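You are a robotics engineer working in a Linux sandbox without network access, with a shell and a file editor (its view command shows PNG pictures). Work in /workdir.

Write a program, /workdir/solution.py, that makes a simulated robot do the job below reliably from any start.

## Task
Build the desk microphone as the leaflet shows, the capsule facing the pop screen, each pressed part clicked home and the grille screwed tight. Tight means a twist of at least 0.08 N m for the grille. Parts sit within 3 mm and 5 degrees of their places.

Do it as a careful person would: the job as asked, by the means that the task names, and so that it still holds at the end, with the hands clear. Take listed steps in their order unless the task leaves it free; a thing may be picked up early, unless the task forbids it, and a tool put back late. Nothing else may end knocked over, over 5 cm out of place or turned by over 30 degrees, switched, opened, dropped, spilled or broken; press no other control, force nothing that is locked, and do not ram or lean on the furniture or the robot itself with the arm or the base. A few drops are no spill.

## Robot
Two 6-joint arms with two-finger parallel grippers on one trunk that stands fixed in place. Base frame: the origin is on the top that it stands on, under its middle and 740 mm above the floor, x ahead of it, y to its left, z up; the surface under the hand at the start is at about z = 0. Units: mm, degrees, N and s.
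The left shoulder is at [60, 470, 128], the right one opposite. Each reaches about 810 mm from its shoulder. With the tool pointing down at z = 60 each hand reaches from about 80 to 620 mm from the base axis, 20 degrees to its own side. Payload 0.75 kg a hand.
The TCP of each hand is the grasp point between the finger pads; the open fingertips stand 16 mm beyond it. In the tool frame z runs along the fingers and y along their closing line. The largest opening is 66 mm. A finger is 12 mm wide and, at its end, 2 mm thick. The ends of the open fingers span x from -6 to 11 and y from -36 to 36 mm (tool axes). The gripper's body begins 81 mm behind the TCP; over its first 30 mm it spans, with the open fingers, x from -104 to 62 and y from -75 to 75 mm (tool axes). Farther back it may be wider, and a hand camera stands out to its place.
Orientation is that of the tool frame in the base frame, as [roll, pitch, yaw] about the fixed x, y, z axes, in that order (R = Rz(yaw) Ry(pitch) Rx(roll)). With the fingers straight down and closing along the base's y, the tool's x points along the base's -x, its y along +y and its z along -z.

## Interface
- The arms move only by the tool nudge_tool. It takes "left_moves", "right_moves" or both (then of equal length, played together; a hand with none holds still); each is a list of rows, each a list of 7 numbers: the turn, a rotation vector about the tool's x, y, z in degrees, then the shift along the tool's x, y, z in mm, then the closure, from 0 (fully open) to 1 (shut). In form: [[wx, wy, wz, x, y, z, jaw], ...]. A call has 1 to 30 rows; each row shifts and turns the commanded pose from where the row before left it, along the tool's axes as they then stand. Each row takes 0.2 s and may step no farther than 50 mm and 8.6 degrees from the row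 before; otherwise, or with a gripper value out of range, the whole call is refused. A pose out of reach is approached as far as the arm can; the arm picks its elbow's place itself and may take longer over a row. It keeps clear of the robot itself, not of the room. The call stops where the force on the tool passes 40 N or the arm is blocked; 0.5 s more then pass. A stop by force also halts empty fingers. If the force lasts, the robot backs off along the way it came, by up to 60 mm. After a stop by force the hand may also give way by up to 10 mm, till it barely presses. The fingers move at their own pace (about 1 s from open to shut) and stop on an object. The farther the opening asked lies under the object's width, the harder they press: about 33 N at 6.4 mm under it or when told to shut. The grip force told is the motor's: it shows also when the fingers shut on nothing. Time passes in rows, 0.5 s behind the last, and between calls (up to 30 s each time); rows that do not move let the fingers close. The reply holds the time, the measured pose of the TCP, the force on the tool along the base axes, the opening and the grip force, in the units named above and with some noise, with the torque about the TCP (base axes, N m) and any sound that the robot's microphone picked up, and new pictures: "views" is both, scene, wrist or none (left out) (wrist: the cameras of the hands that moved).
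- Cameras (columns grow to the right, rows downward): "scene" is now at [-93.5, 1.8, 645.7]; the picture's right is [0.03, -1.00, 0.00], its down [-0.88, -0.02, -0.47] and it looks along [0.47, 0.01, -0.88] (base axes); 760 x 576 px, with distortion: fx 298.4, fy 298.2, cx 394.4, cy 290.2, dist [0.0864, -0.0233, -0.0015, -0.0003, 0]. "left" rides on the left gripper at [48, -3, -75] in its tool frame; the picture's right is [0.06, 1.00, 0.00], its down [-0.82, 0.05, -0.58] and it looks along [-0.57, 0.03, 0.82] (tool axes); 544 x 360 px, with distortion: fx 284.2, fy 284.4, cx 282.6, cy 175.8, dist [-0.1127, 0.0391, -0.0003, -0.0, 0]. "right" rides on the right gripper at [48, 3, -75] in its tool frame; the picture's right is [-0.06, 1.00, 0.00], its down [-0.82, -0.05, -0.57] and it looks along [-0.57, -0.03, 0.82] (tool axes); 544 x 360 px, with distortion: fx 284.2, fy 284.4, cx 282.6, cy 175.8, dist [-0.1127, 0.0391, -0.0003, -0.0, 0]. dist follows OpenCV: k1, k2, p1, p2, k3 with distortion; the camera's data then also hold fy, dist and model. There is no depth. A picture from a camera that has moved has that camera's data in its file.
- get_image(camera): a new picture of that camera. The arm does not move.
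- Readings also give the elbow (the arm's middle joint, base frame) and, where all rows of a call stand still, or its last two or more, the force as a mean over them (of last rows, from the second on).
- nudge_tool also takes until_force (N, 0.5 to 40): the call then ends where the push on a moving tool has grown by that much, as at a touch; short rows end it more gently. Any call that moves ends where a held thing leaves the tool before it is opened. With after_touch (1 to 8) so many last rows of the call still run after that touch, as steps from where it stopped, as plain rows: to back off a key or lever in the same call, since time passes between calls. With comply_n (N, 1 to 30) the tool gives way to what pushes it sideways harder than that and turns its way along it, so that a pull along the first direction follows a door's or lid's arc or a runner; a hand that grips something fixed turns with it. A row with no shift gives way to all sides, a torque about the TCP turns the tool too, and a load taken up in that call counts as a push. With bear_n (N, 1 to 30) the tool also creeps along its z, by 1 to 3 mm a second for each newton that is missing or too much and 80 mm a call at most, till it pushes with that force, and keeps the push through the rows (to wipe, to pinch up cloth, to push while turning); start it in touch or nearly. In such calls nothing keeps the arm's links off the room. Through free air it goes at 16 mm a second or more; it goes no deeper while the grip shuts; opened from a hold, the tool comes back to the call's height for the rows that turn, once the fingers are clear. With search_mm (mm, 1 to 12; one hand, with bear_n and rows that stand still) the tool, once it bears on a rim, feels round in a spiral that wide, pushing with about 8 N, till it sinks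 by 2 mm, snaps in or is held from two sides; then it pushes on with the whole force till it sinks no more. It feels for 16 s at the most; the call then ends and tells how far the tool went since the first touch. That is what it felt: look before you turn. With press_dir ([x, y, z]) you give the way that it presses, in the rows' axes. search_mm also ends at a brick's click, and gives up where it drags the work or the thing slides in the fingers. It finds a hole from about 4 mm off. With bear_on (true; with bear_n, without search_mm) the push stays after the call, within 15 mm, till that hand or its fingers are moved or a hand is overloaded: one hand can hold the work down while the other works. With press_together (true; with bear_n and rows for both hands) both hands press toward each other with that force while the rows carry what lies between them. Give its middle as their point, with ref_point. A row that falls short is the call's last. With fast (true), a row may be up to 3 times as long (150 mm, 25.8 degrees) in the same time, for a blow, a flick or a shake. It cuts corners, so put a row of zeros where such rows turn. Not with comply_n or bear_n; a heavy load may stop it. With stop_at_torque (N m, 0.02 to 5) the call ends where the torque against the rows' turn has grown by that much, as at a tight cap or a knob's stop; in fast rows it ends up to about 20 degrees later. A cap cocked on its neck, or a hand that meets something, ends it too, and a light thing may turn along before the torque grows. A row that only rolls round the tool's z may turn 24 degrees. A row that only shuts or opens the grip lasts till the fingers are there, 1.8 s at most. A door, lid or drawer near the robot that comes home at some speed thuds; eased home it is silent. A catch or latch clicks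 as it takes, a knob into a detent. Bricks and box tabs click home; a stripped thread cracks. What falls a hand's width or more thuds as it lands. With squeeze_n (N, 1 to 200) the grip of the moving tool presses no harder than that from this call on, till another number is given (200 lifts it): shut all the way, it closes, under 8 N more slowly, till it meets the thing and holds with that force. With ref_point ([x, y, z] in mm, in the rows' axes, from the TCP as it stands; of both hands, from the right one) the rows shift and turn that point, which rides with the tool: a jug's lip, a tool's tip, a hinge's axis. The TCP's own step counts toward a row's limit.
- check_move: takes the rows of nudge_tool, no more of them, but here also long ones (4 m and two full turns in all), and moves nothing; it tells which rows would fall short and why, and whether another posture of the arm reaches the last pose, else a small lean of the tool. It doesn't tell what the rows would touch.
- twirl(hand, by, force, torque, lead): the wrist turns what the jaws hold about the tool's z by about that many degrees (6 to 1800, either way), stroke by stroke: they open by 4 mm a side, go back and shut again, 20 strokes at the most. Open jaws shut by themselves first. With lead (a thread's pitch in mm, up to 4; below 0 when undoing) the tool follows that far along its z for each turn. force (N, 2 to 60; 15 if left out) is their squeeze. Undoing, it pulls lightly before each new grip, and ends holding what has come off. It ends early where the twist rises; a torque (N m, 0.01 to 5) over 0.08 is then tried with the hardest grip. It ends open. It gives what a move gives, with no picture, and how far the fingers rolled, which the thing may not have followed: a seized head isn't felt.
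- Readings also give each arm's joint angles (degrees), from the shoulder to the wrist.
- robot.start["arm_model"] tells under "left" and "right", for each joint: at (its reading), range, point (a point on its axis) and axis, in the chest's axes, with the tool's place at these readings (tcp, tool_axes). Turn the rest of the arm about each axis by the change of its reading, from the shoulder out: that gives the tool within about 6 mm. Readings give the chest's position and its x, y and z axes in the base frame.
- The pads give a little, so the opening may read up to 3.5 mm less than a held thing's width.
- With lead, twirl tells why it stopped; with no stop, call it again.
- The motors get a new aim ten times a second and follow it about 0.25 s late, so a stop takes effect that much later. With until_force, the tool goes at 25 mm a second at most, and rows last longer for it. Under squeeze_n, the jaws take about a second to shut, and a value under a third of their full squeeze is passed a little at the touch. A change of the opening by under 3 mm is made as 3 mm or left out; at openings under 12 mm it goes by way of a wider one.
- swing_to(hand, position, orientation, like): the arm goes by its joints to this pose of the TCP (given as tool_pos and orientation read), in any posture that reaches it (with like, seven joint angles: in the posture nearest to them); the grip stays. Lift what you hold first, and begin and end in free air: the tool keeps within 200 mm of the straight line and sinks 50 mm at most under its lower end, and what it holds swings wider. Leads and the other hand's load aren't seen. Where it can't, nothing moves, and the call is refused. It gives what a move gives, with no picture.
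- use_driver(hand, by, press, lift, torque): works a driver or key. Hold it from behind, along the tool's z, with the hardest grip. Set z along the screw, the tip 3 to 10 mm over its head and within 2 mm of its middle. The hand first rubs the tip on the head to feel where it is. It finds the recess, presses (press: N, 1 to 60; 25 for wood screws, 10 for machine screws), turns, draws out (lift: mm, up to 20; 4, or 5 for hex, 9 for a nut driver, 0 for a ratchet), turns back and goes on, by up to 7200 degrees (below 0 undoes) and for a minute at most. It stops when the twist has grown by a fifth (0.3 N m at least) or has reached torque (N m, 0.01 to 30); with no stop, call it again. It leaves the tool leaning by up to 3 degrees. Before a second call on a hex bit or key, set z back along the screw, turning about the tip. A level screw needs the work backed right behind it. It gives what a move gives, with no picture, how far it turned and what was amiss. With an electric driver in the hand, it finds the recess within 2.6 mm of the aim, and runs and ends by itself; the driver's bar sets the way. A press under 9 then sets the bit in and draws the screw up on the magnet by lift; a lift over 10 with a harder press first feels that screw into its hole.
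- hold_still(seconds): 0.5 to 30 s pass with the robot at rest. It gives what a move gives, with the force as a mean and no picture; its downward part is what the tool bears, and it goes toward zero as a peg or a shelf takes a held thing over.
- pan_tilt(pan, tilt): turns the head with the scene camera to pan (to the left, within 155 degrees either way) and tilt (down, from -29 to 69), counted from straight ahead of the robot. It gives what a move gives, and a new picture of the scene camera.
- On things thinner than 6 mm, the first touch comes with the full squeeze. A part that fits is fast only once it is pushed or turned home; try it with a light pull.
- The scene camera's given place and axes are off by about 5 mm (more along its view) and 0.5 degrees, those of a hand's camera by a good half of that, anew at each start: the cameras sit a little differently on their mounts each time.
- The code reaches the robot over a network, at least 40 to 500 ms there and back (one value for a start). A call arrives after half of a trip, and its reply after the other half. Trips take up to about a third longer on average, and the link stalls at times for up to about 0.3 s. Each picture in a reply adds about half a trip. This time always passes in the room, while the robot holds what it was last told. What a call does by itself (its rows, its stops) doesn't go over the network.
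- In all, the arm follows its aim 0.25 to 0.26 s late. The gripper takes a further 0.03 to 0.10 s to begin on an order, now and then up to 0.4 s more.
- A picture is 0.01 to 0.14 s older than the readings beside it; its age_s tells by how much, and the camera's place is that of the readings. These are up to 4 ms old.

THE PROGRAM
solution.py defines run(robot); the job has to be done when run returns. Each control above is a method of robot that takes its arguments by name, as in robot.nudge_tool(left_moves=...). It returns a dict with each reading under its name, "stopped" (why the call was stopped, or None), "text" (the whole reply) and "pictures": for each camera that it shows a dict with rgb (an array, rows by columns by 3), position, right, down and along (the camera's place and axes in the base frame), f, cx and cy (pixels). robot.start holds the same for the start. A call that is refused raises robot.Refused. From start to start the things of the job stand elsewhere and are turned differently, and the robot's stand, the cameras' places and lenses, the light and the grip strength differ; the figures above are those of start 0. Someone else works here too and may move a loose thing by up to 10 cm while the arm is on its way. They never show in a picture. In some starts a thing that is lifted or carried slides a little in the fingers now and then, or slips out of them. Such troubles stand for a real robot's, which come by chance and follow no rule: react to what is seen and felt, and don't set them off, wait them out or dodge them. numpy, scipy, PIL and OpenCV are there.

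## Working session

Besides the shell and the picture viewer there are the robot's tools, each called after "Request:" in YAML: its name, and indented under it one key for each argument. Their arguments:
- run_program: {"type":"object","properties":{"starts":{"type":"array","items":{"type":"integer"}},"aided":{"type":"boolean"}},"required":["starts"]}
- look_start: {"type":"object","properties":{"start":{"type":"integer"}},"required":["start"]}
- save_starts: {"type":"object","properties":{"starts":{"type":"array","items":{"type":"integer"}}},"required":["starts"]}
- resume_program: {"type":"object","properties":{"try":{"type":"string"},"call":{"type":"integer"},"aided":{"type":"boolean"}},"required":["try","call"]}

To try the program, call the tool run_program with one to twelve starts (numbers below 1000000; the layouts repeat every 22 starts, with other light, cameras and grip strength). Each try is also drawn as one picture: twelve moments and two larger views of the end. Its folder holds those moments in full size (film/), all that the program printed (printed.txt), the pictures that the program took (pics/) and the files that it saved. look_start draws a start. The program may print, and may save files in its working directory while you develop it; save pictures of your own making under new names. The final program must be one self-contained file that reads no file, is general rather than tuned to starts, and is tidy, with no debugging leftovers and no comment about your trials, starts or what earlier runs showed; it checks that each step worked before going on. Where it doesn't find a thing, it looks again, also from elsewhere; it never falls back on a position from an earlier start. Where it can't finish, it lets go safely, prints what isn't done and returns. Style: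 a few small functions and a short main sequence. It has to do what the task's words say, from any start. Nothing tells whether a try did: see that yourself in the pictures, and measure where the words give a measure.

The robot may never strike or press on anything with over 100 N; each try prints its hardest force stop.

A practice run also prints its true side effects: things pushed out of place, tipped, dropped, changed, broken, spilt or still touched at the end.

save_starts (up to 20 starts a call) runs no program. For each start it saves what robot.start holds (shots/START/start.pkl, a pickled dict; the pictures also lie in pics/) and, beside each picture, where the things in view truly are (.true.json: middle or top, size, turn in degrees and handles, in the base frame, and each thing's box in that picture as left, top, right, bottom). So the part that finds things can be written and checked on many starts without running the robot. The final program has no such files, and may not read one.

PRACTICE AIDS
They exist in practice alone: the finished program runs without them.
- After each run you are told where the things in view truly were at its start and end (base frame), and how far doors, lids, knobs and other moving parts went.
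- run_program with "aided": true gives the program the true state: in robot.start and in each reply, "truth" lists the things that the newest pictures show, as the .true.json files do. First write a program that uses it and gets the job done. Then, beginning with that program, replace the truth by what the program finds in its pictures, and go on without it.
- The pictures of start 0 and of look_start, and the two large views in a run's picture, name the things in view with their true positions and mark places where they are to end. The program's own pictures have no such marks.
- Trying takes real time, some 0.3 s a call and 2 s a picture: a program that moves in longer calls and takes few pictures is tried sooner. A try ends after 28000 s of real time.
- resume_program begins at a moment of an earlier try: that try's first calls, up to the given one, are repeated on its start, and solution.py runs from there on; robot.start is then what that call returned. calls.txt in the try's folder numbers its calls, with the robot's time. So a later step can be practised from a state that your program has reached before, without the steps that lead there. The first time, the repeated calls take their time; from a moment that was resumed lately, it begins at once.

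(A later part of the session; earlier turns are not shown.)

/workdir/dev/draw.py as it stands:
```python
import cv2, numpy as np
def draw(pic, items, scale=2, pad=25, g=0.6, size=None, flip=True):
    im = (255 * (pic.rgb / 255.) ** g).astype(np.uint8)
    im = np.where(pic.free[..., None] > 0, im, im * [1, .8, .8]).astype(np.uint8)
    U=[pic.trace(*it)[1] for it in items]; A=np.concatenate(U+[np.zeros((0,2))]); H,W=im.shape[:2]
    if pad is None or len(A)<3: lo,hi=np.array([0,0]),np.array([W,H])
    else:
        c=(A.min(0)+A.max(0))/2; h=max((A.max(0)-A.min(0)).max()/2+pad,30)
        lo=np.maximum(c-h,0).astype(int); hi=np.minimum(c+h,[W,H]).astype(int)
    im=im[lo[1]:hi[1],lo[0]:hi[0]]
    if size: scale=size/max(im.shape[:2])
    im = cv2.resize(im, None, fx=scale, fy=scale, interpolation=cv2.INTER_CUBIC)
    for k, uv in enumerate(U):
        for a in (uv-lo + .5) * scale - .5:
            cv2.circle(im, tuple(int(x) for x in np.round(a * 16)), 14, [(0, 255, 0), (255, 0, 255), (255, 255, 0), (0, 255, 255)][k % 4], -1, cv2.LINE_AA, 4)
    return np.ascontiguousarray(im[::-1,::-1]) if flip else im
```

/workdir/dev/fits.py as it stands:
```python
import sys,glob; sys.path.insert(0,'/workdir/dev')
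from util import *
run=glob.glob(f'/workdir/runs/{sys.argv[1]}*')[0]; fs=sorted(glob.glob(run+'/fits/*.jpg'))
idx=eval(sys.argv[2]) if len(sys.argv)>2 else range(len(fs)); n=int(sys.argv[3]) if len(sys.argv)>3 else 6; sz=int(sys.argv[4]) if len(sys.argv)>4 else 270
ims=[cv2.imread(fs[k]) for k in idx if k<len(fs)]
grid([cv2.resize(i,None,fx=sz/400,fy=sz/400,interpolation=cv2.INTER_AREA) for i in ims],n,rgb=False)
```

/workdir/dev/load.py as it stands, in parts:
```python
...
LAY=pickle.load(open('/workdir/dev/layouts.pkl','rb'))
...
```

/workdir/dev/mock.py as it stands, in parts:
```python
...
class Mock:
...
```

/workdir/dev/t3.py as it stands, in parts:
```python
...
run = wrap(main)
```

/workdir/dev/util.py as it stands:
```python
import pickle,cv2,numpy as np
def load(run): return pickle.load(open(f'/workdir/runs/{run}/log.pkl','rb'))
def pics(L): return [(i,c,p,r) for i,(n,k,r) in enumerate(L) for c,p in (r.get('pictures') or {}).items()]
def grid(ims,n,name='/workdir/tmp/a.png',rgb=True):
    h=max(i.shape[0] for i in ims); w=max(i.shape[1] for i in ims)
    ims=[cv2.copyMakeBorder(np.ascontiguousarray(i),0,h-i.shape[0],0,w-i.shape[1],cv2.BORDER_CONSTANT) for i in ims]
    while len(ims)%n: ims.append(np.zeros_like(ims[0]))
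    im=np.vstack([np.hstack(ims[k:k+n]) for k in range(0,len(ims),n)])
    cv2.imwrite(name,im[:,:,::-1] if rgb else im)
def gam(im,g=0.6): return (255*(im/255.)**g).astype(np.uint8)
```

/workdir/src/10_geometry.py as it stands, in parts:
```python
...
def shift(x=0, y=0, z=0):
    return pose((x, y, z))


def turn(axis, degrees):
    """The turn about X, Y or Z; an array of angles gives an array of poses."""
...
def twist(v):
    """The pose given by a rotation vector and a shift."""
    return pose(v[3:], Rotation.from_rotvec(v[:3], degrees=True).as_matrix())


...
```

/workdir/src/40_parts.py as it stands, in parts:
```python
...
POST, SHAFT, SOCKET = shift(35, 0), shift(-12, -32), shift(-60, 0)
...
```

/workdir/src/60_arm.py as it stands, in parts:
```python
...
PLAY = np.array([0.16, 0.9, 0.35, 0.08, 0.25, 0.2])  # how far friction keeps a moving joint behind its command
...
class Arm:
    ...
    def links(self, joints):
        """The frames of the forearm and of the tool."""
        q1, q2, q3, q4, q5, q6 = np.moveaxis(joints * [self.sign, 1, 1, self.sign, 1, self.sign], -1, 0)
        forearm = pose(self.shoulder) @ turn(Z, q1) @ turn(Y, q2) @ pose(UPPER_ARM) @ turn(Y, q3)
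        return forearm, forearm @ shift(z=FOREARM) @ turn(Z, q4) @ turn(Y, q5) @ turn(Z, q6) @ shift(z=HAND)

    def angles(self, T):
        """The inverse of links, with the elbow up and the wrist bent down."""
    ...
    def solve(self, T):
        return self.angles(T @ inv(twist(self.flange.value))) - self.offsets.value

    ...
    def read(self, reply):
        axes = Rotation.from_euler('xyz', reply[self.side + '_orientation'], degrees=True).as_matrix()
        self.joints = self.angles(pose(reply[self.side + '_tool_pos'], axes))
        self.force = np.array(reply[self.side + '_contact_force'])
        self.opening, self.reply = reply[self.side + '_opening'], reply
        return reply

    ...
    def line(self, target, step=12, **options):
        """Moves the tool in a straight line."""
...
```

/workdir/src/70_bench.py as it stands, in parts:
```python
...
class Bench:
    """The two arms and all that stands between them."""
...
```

```bash
cd /workdir; cat > tmp/r1.py <<'E'
exec(open('/workdir/dev/load.py').read())
for i,l in enumerate(LAY):
    f=l['microphone foot']; T=shift(*f['centre'][:2])@turn(Z,f['yaw'])
    p=(T@POST)[:2,3]; s=(T@SOCKET)[:2,3]
    d=lambda q:[int(np.hypot(*(q-[60,y]))) for y in (470,-470)]
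    print(i,f['centre'][:2],f['yaw'],'post',d(p),'socket',d(s),'rack',l['parts rack']['centre'][:2],l['parts rack']['yaw'],'caps',l['capsule']['centre'][:2],'grille',l['grille']['centre'][:2])
a=Bench(Mock(0)).arms[0]
for z in (180,190,200,210):
    r=np.arange(480,600.); T=np.array([shift(60,470-x,z)@turn(X,180)@turn(Z,90) for x in r]); q=a.solve(T)
    print(z,[(m,r[q[:,2]>m].max()) for m in (12,16,22,28)])
print(Mock(0).start['arm_model']['left'])
E
python3 tmp/r1.py
```

```text
0 [213.0, 25.0] 124.0 post [436, 540] socket [528, 482] rack [304.0, -206.0] -97.0 caps [77.0, -132.0] grille [380.0, -359.0]
1 [212.0, 55.0] 43.0 post [429, 576] socket [468, 496] rack [299.0, -287.0] -114.0 caps [66.0, -120.0] grille [162.0, -178.0]
2 [223.0, -43.0] -64.0 post [572, 433] socket [478, 499] rack [219.0, -325.0] -59.0 caps [202.0, -203.0] grille [420.0, -271.0]
3 [175.0, -56.0] -96.0 post [571, 395] socket [481, 488] rack [226.0, -287.0] -107.0 caps [3.0, -119.0] grille [62.0, -245.0]
4 [106.0, 122.0] -1.0 post [357, 596] socket [347, 593] rack [197.0, -317.0] -104.0 caps [37.0, -266.0] grille [248.0, -173.0]
5 [136.0, -16.0] -90.0 post [526, 425] socket [432, 519] rack [270.0, -290.0] -89.0 caps [5.0, -117.0] grille [156.0, -264.0]
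6 [157.0, 103.0] -166.0 post [380, 568] socket [385, 607] rack [-11.0, 242.0] 98.0 caps [256.0, 408.0] grille [163.0, 327.0]
7 [154.0, -7.0] 77.0 post [454, 507] socket [541, 412] rack [259.0, -242.0] -91.0 caps [78.0, -305.0] grille [-24.0, -106.0]
8 [117.0, 129.0] 8.0 post [348, 610] socket [349, 590] rack [np.float64(97.42857142857143), np.float64(-167.42857142857144)] -103.0 caps [248.0, -103.0] grille [146.0, -329.0]
9 [148.0, -9.0] -104.0 post [519, 434] socket [433, 529] rack [199.0, -320.0] -105.0 caps [338.0, -231.0] grille [220.0, -173.0]
10 [203.0, 110.0] -93.0 post [419, 563] socket [333, 656] rack [150.0, -168.0] -83.0 caps [250.0, -160.0] grille [44.0, -244.0]
11 [174.0, -52.0] -84.0 post [569, 400] socket [474, 489] rack [299.0, -299.0] -89.0 caps [339.0, -114.0] grille [294.0, -19.0]
12 [175.0, 66.0] -171.0 post [417, 536] socket [431, 572] rack [209.0, -206.0] -83.0 caps [321.0, -61.0] grille [17.0, -178.0]
13 [172.0, 7.0] -29.0 post [500, 481] socket [437, 509] rack [241.0, -203.0] -96.0 caps [345.0, -118.0] grille [377.0, -319.0]
14 [181.0, 30.0] -5.0 post [469, 520] socket [439, 508] rack [247.0, -226.0] -107.0 caps [354.0, -199.0] grille [-19.0, -297.0]
15 [212.0, 1.0] -95.0 post [525, 460] socket [438, 553] rack [258.0, -265.0] -88.0 caps [140.0, -142.0] grille [11.0, -217.0]
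16 [186.0, -6.0] -86.0 post [526, 447] socket [433, 537] rack [274.0, -250.0] -106.0 caps [0.0, -165.0] grille [107.0, -289.0]
17 [219.0, 0.0] 88.0 post [463, 529] socket [552, 439] rack [291.0, -199.0] -67.0 caps [33.0, -291.0] grille [166.0, -242.0]
18 [165.0, -23.0] -85.0 post [538, 426] socket [444, 516] rack [240.0, -235.0] -106.0 caps [182.0, -406.0] grille [69.0, -176.0]
19 [246.0, -22.0] -5.0 post [542, 496] socket [502, 470] rack [125.0, -308.0] -56.0 caps [96.0, -172.0] grille [0.0, -129.0]
20 [259.0, -45.0] 90.0 post [519, 501] socket [608, 415] rack [271.0, -245.0] -74.0 caps [48.0, -258.0] grille [55.0, -131.0]
21 [119.0, -36.0] 86.0 post [475, 472] socket [568, 378] rack [164.0, -267.0] -124.0 caps [230.0, -99.0] grille [26.0, -269.0]
180 [(12, np.float64(550.0)), (16, np.float64(549.0)), (22, np.float64(547.0)), (28, np.float64(543.0))]
190 [(12, np.float64(545.0)), (16, np.float64(545.0)), (22, np.float64(542.0)), (28, np.float64(538.0))]
200 [(12, np.float64(540.0)), (16, np.float64(540.0)), (22, np.float64(537.0)), (28, np.float64(533.0))]
210 [(12, np.float64(535.0)), (16, np.float64(535.0)), (22, np.float64(532.0)), (28, np.float64(528.0))]
{'at': [-0.95, -14.25, 0.0, 90.68, -0.17, 104.1, -0.97], 'range': [[-175.0, 175.0], [-104.0, 70.0], [0.0, 0.0], [2.0, 178.0], [-175.0, 175.0], [-105.0, 126.0], [-175.0, 175.0]], 'point': [[60.0, 470.0, -48.0], [60.0, 470.0, 0.0], [60.0, 470.0, 0.0], [43.9, 469.7, 305.5], [238.3, 473.0, 352.4], [335.4, 474.6, 375.9], [334.5, 474.9, 271.1]], 'axis': [[0.0, 0.0, -1.0], [-0.0166, 0.9999, 0.0], [0.0, 0.0, 0.0], [-0.0166, 0.9999, 0.0], [-0.9719, -0.0161, -0.2347], [-0.0173, 0.9998, 0.0029], [0.0092, -0.0027, 1.0]], 'slides': [False, False, False, False, False, False, False], 'tcp': [333.7, 475.1, 176.1], 'tool_axes': [[-1.0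, -0.0013, 0.0084], [-0.0012, 1.0, 0.0027], [-0.0084, 0.0027, -1.0]]}
```

```bash
cd /workdir; awk '/==== 4/,/==== 5/' runs/015_start2/dev.txt | cut -c1-200; python3 dev/fits.py 015_start2 "range(42,54)" 4 400
```

```text
[234 294] ==== 4 circuit board
[240 308]   fit42 look circuit board q=0.53 d [-0.02  0.01 -3.12  1.28 -3.15  0.15] prior [0.2 0.2 3.  6.1 6.2 1.1] 0.3s
[242 308]   plan 20 (np.float64(0.3), 'right', 'tilt', np.float64(0.0), np.float64(0.0), array([ 56., -14., 139.,   1.,  53.,  28.]), array([66., 16., 87.,  1., 75., 41.]))
[243 310]     grip 66 -> 66.0 0.1
[246 314]   fit43 look circuit board q=0.45 d [ 0.   -0.04 -0.   -0.22  0.14  0.08] prior [0.2 0.2 1.5 0.6 0.6 0.8] 0.2s
[249 318]       follow off [-0.15  0.09 -0.79] rot [0.2 0.1 0. ] F [-1.  -1.8 -0.5] op 27.9
[251 321]     grip 0 -> 10.9 33.5
[252 322]   fit44 check_hold circuit board q=0.52 d [-0.05 -0.03  0.04  0.14  0.03  0.1 ] prior [0.7 1.  0.7 0.9 1.1 0.7] 0.2s
[256 327]   fit45 check_hold circuit board q=0.61 d [0.08 0.02 0.01 0.   0.09 0.04] prior [0.7 0.3 0.3 0.3 0.7 0.5] 0.2s
[256 327]   fit46 look foot q=0.60 d [-0.01  0.16  0.05 -0.31  0.29  0.51] prior [0.2 0.2 0.2 0.7 0.8 0.7] 0.4s
[258 330]   fit47 check_hold circuit board q=0.54 d [-0.03  0.01  0.01  0.   -0.04  0.03] prior [0.7 0.3 0.3 0.3 0.7 0.5] 0.2s
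[258 330]   fit48 look foot q=0.60 d [-0.03  0.07  0.03  0.03  0.15  0.23] prior [0.2 0.2 0.2 0.5 0.5 0.6] 0.1s
[260 333]       follow off [-0.41 -0.66  0.82] rot [0.1 0.2 0.1] F [-0.3 -1.3 -2.5] op 10.9
[261 334]       follow off [-0.61 -0.57  1.03] rot [ 0.1  0.2 -0.2] F [1.9 3.  0.8] op 10.9
[262 335]       follow off [ 0.   -0.36  0.33] rot [ 0.2  0.  -0.2] F [0.8 1.9 0.5] op 10.9
[262 335]     press
[263 336]       press off [0.07 1.62 9.47] rot [-0.2 -0.3  0.1] F [-0.7 -0.9  7.5] op 10.9
[264 337]       press off [0.35 2.04 9.33] rot [-0.6 -0.5  0.1] F [-1.4 -1.9 15.9] op 10.9
[265 338]       press off [0.34 2.08 9.33] rot [-0.6 -0.6  0.1] F [-0.1  1.1 14.9] op 10.9
[266 339]       press off [0.39 2.   9.23] rot [-0.5 -0.6  0.1] F [ 1.2  2.2 21.4] op 10.9
[267 340]       press off [0.49 1.8  9.14] rot [-0.5 -0.6  0.1] F [ 1.3  3.6 26.9] op 10.9
[268 341]       press off [0.49 1.7  9.14] rot [-0.5 -0.6  0.1] F [ 1.6  4.7 34.7] op 10.9
[270 342]   fit49 check_hold circuit board q=0.63 d [ 0.01  0.19 -0.09 -0.15 -0.05  0.29] prior [1.5 0.7 0.7 0.6 1.5 2. ] 0.2s
[272 345]     grip 26.9 -> 26.9 0.0
[274 348]     grip 66 -> 66.0 0.0
[275 349]   fit50 look foot q=0.57 d [-0.05  0.1   0.03 -0.04 -0.14  0.25] prior [0.2 0.2 0.2 0.5 0.5 0.5] 0.6s
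[275 349] TRUTH {'name': 'circuit board', 'centre': [239.0, -75.0, 111.0], 'size': [12.0, 26.0, 62.0], 'yaw': -64.0, 'tilt': 0, 'foot_top_z': [79.0, 142.0]} {'name': 'microphone foot', 'centre': [223.
[275 349] ==== 5 brass band
```

View /workdir/tmp/a.png

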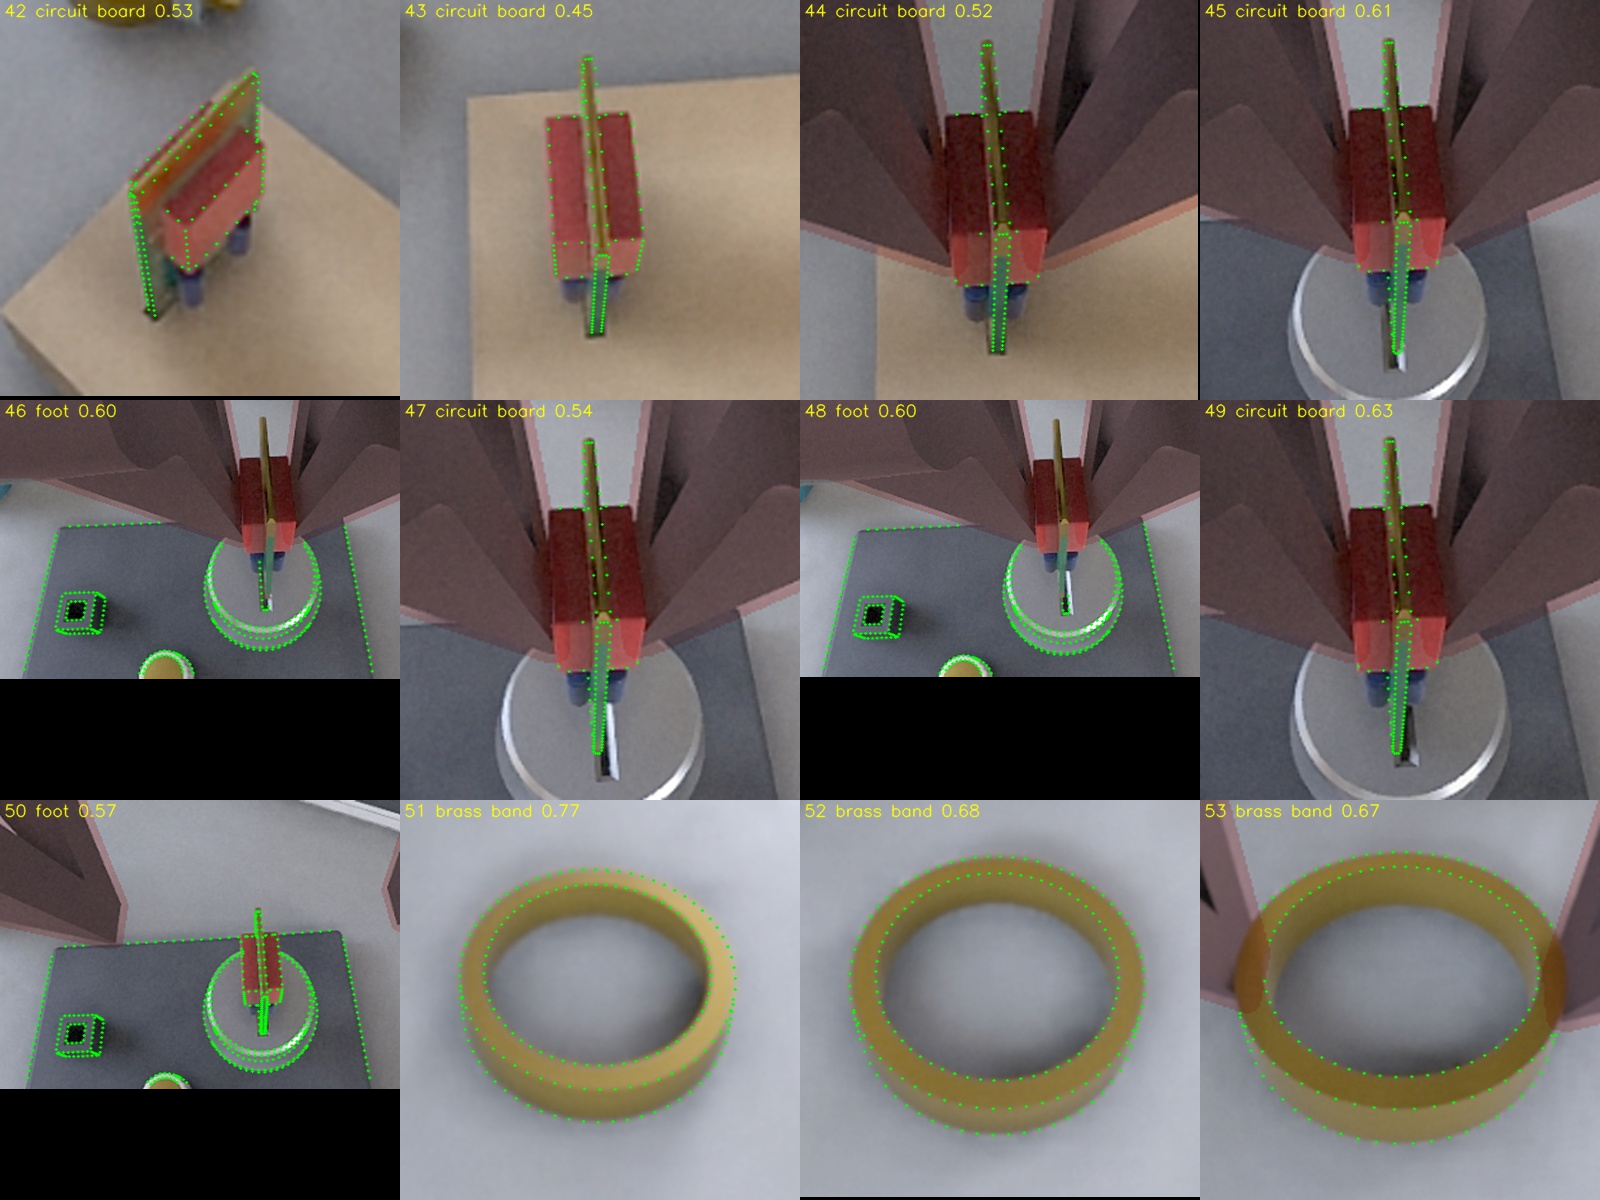

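```bash
cd /workdir; cat > tmp/j1.py <<'E'
exec(open('/workdir/dev/load.py').read())
def track(run):
    L=pickle.load(open(f'/workdir/runs/{run}/calls.pkl','rb'))
    b=Bench(Mock(int(run.split('start')[1])%22)); out=[]
    cmd={a.side:a.links(a.joints)[1] for a in b.arms}
    for i,(n,k,r) in enumerate(L):
        if n!='nudge_tool': continue
        for a in b.arms:
            rows=k.get(a.side+'_moves')
            if not rows: continue
            q0=a.joints; c0=a.angles(cmd[a.side])
            for row in rows: cmd[a.side]=cmd[a.side]@twist(np.array(row[:6]))
            a.read(r); c=a.angles(cmd[a.side])
            if r['stopped']: cmd[a.side]=a.links(a.joints)[1]
            out.append((i+1,a.side,len(rows),q0,c0,c,a.joints,a.force))
    return out
if __name__=='__main__':
  for i,s,n,q0,c0,c,q,F in track('015_start2'):
    if 256<=i<=265: print(i,n,'dcmd',c-c0,'dq',q-q0,'slack',c-q)
E
python3 tmp/j1.py
```

```text
256 1 dcmd [0. 0. 0. 0. 0. 0.] dq [-0.01  0.25 -0.33 -0.    0.08 -0.01] slack [ 0.08  1.03 -0.59  0.2   0.26 -0.05]
257 2 dcmd [-0.38 -1.79  2.25  0.26 -2.77 -0.49] dq [-0.13  0.06  0.76  0.22 -1.79 -0.2 ] slack [-0.17 -0.82  0.9   0.24 -0.72 -0.35]
258 1 dcmd [ 0.  0. -0.  0. -0. -0.] dq [-0.   -0.04  0.18  0.   -0.14 -0.01] slack [-0.16 -0.78  0.73  0.24 -0.59 -0.34]
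259 2 dcmd [ 0.02 -0.22  1.45  0.03 -1.01  0.38] dq [-0.04 -0.03  1.59  0.05 -1.21 -0.07] slack [-0.11 -0.97  0.58  0.22 -0.39  0.11]
260 2 dcmd [ 0.29 -0.11 -0.79 -0.02  0.56  0.13] dq [ 0.02 -0.11 -0.25  0.06  0.43  0.22] slack [ 0.16 -0.97  0.04  0.14 -0.26  0.03]
261 2 dcmd [ 0.04  0.    0.7  -0.14 -0.5  -0.4 ] dq [ 0.03 -0.   -0.04  0.    0.05 -0.27] slack [ 0.16 -0.96  0.78 -0.   -0.8  -0.1 ]
262 2 dcmd [ 0.01  0.01  0.19 -0.09 -0.41  0.4 ] dq [ 0.06  0.04  0.08 -0.21 -0.2   0.09] slack [ 0.11 -0.99  0.88  0.12 -1.    0.2 ]
263 1 dcmd [-0.32  1.86  0.29  0.16 -0.48  0.09] dq [ 0.04  0.04  0.49  0.1  -1.03  0.29] slack [-0.24  0.83  0.68  0.18 -0.46 -0.  ]
264 1 dcmd [ 0.    0.22  0.68  0.   -0.9  -0.4 ] dq [-0.11 -0.24  0.39  0.18 -0.56 -0.17] slack [-0.13  1.29  0.97  0.   -0.8  -0.24]
265 1 dcmd [ 0.03  0.42  0.04 -0.17  0.88  0.  ] dq [ 0.04 -0.06  0.08 -0.07 -0.1   0.05] slack [-0.14  1.77  0.93 -0.1   0.18 -0.29]
```

```bash
cd /workdir; cat > tmp/j2.py <<'E'
__name__='x'
exec(open('/workdir/tmp/j1.py').read())
im=np.full((900,1500,3),255,np.uint8)
cols=[(255,0,0),(0,150,0),(0,0,255),(0,0,0),(200,0,200),(0,170,170),(255,140,0),(120,120,120)]
for r,run in enumerate(['015_start2','015_start9','015_start0','015_start1']):
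  for i,s,n,q0,c0,c,q,F in track(run):
    if n>3 or np.linalg.norm(F)>5: continue
    for j in range(6):
        e=(c-q0)[j]; sl=(c-q)[j]
        if abs(e)<3 and abs(sl)<1.5:
            cv2.circle(im,(int(250+500*(j%3)+80*e),int(225+450*(j//3)-145*sl)),2,cols[2*r+(s=='left')],-1)
for j in range(6):
    x,y=250+500*(j%3),225+450*(j//3)
    cv2.line(im,(x-240,y),(x+240,y),(0,0,0)); cv2.line(im,(x,y-217),(x,y+217),(0,0,0)); cv2.line(im,(x-80,y+145),(x+80,y-145),(180,180,180))
    for s in(-1,1): cv2.line(im,(x-240,int(y+s*145*PLAY[j])),(x+240,int(y+s*145*PLAY[j])),(180,180,180))
cv2.imwrite('/workdir/tmp/a.png',im)
E
python3 tmp/j2.py
```

```text
(no output)
```

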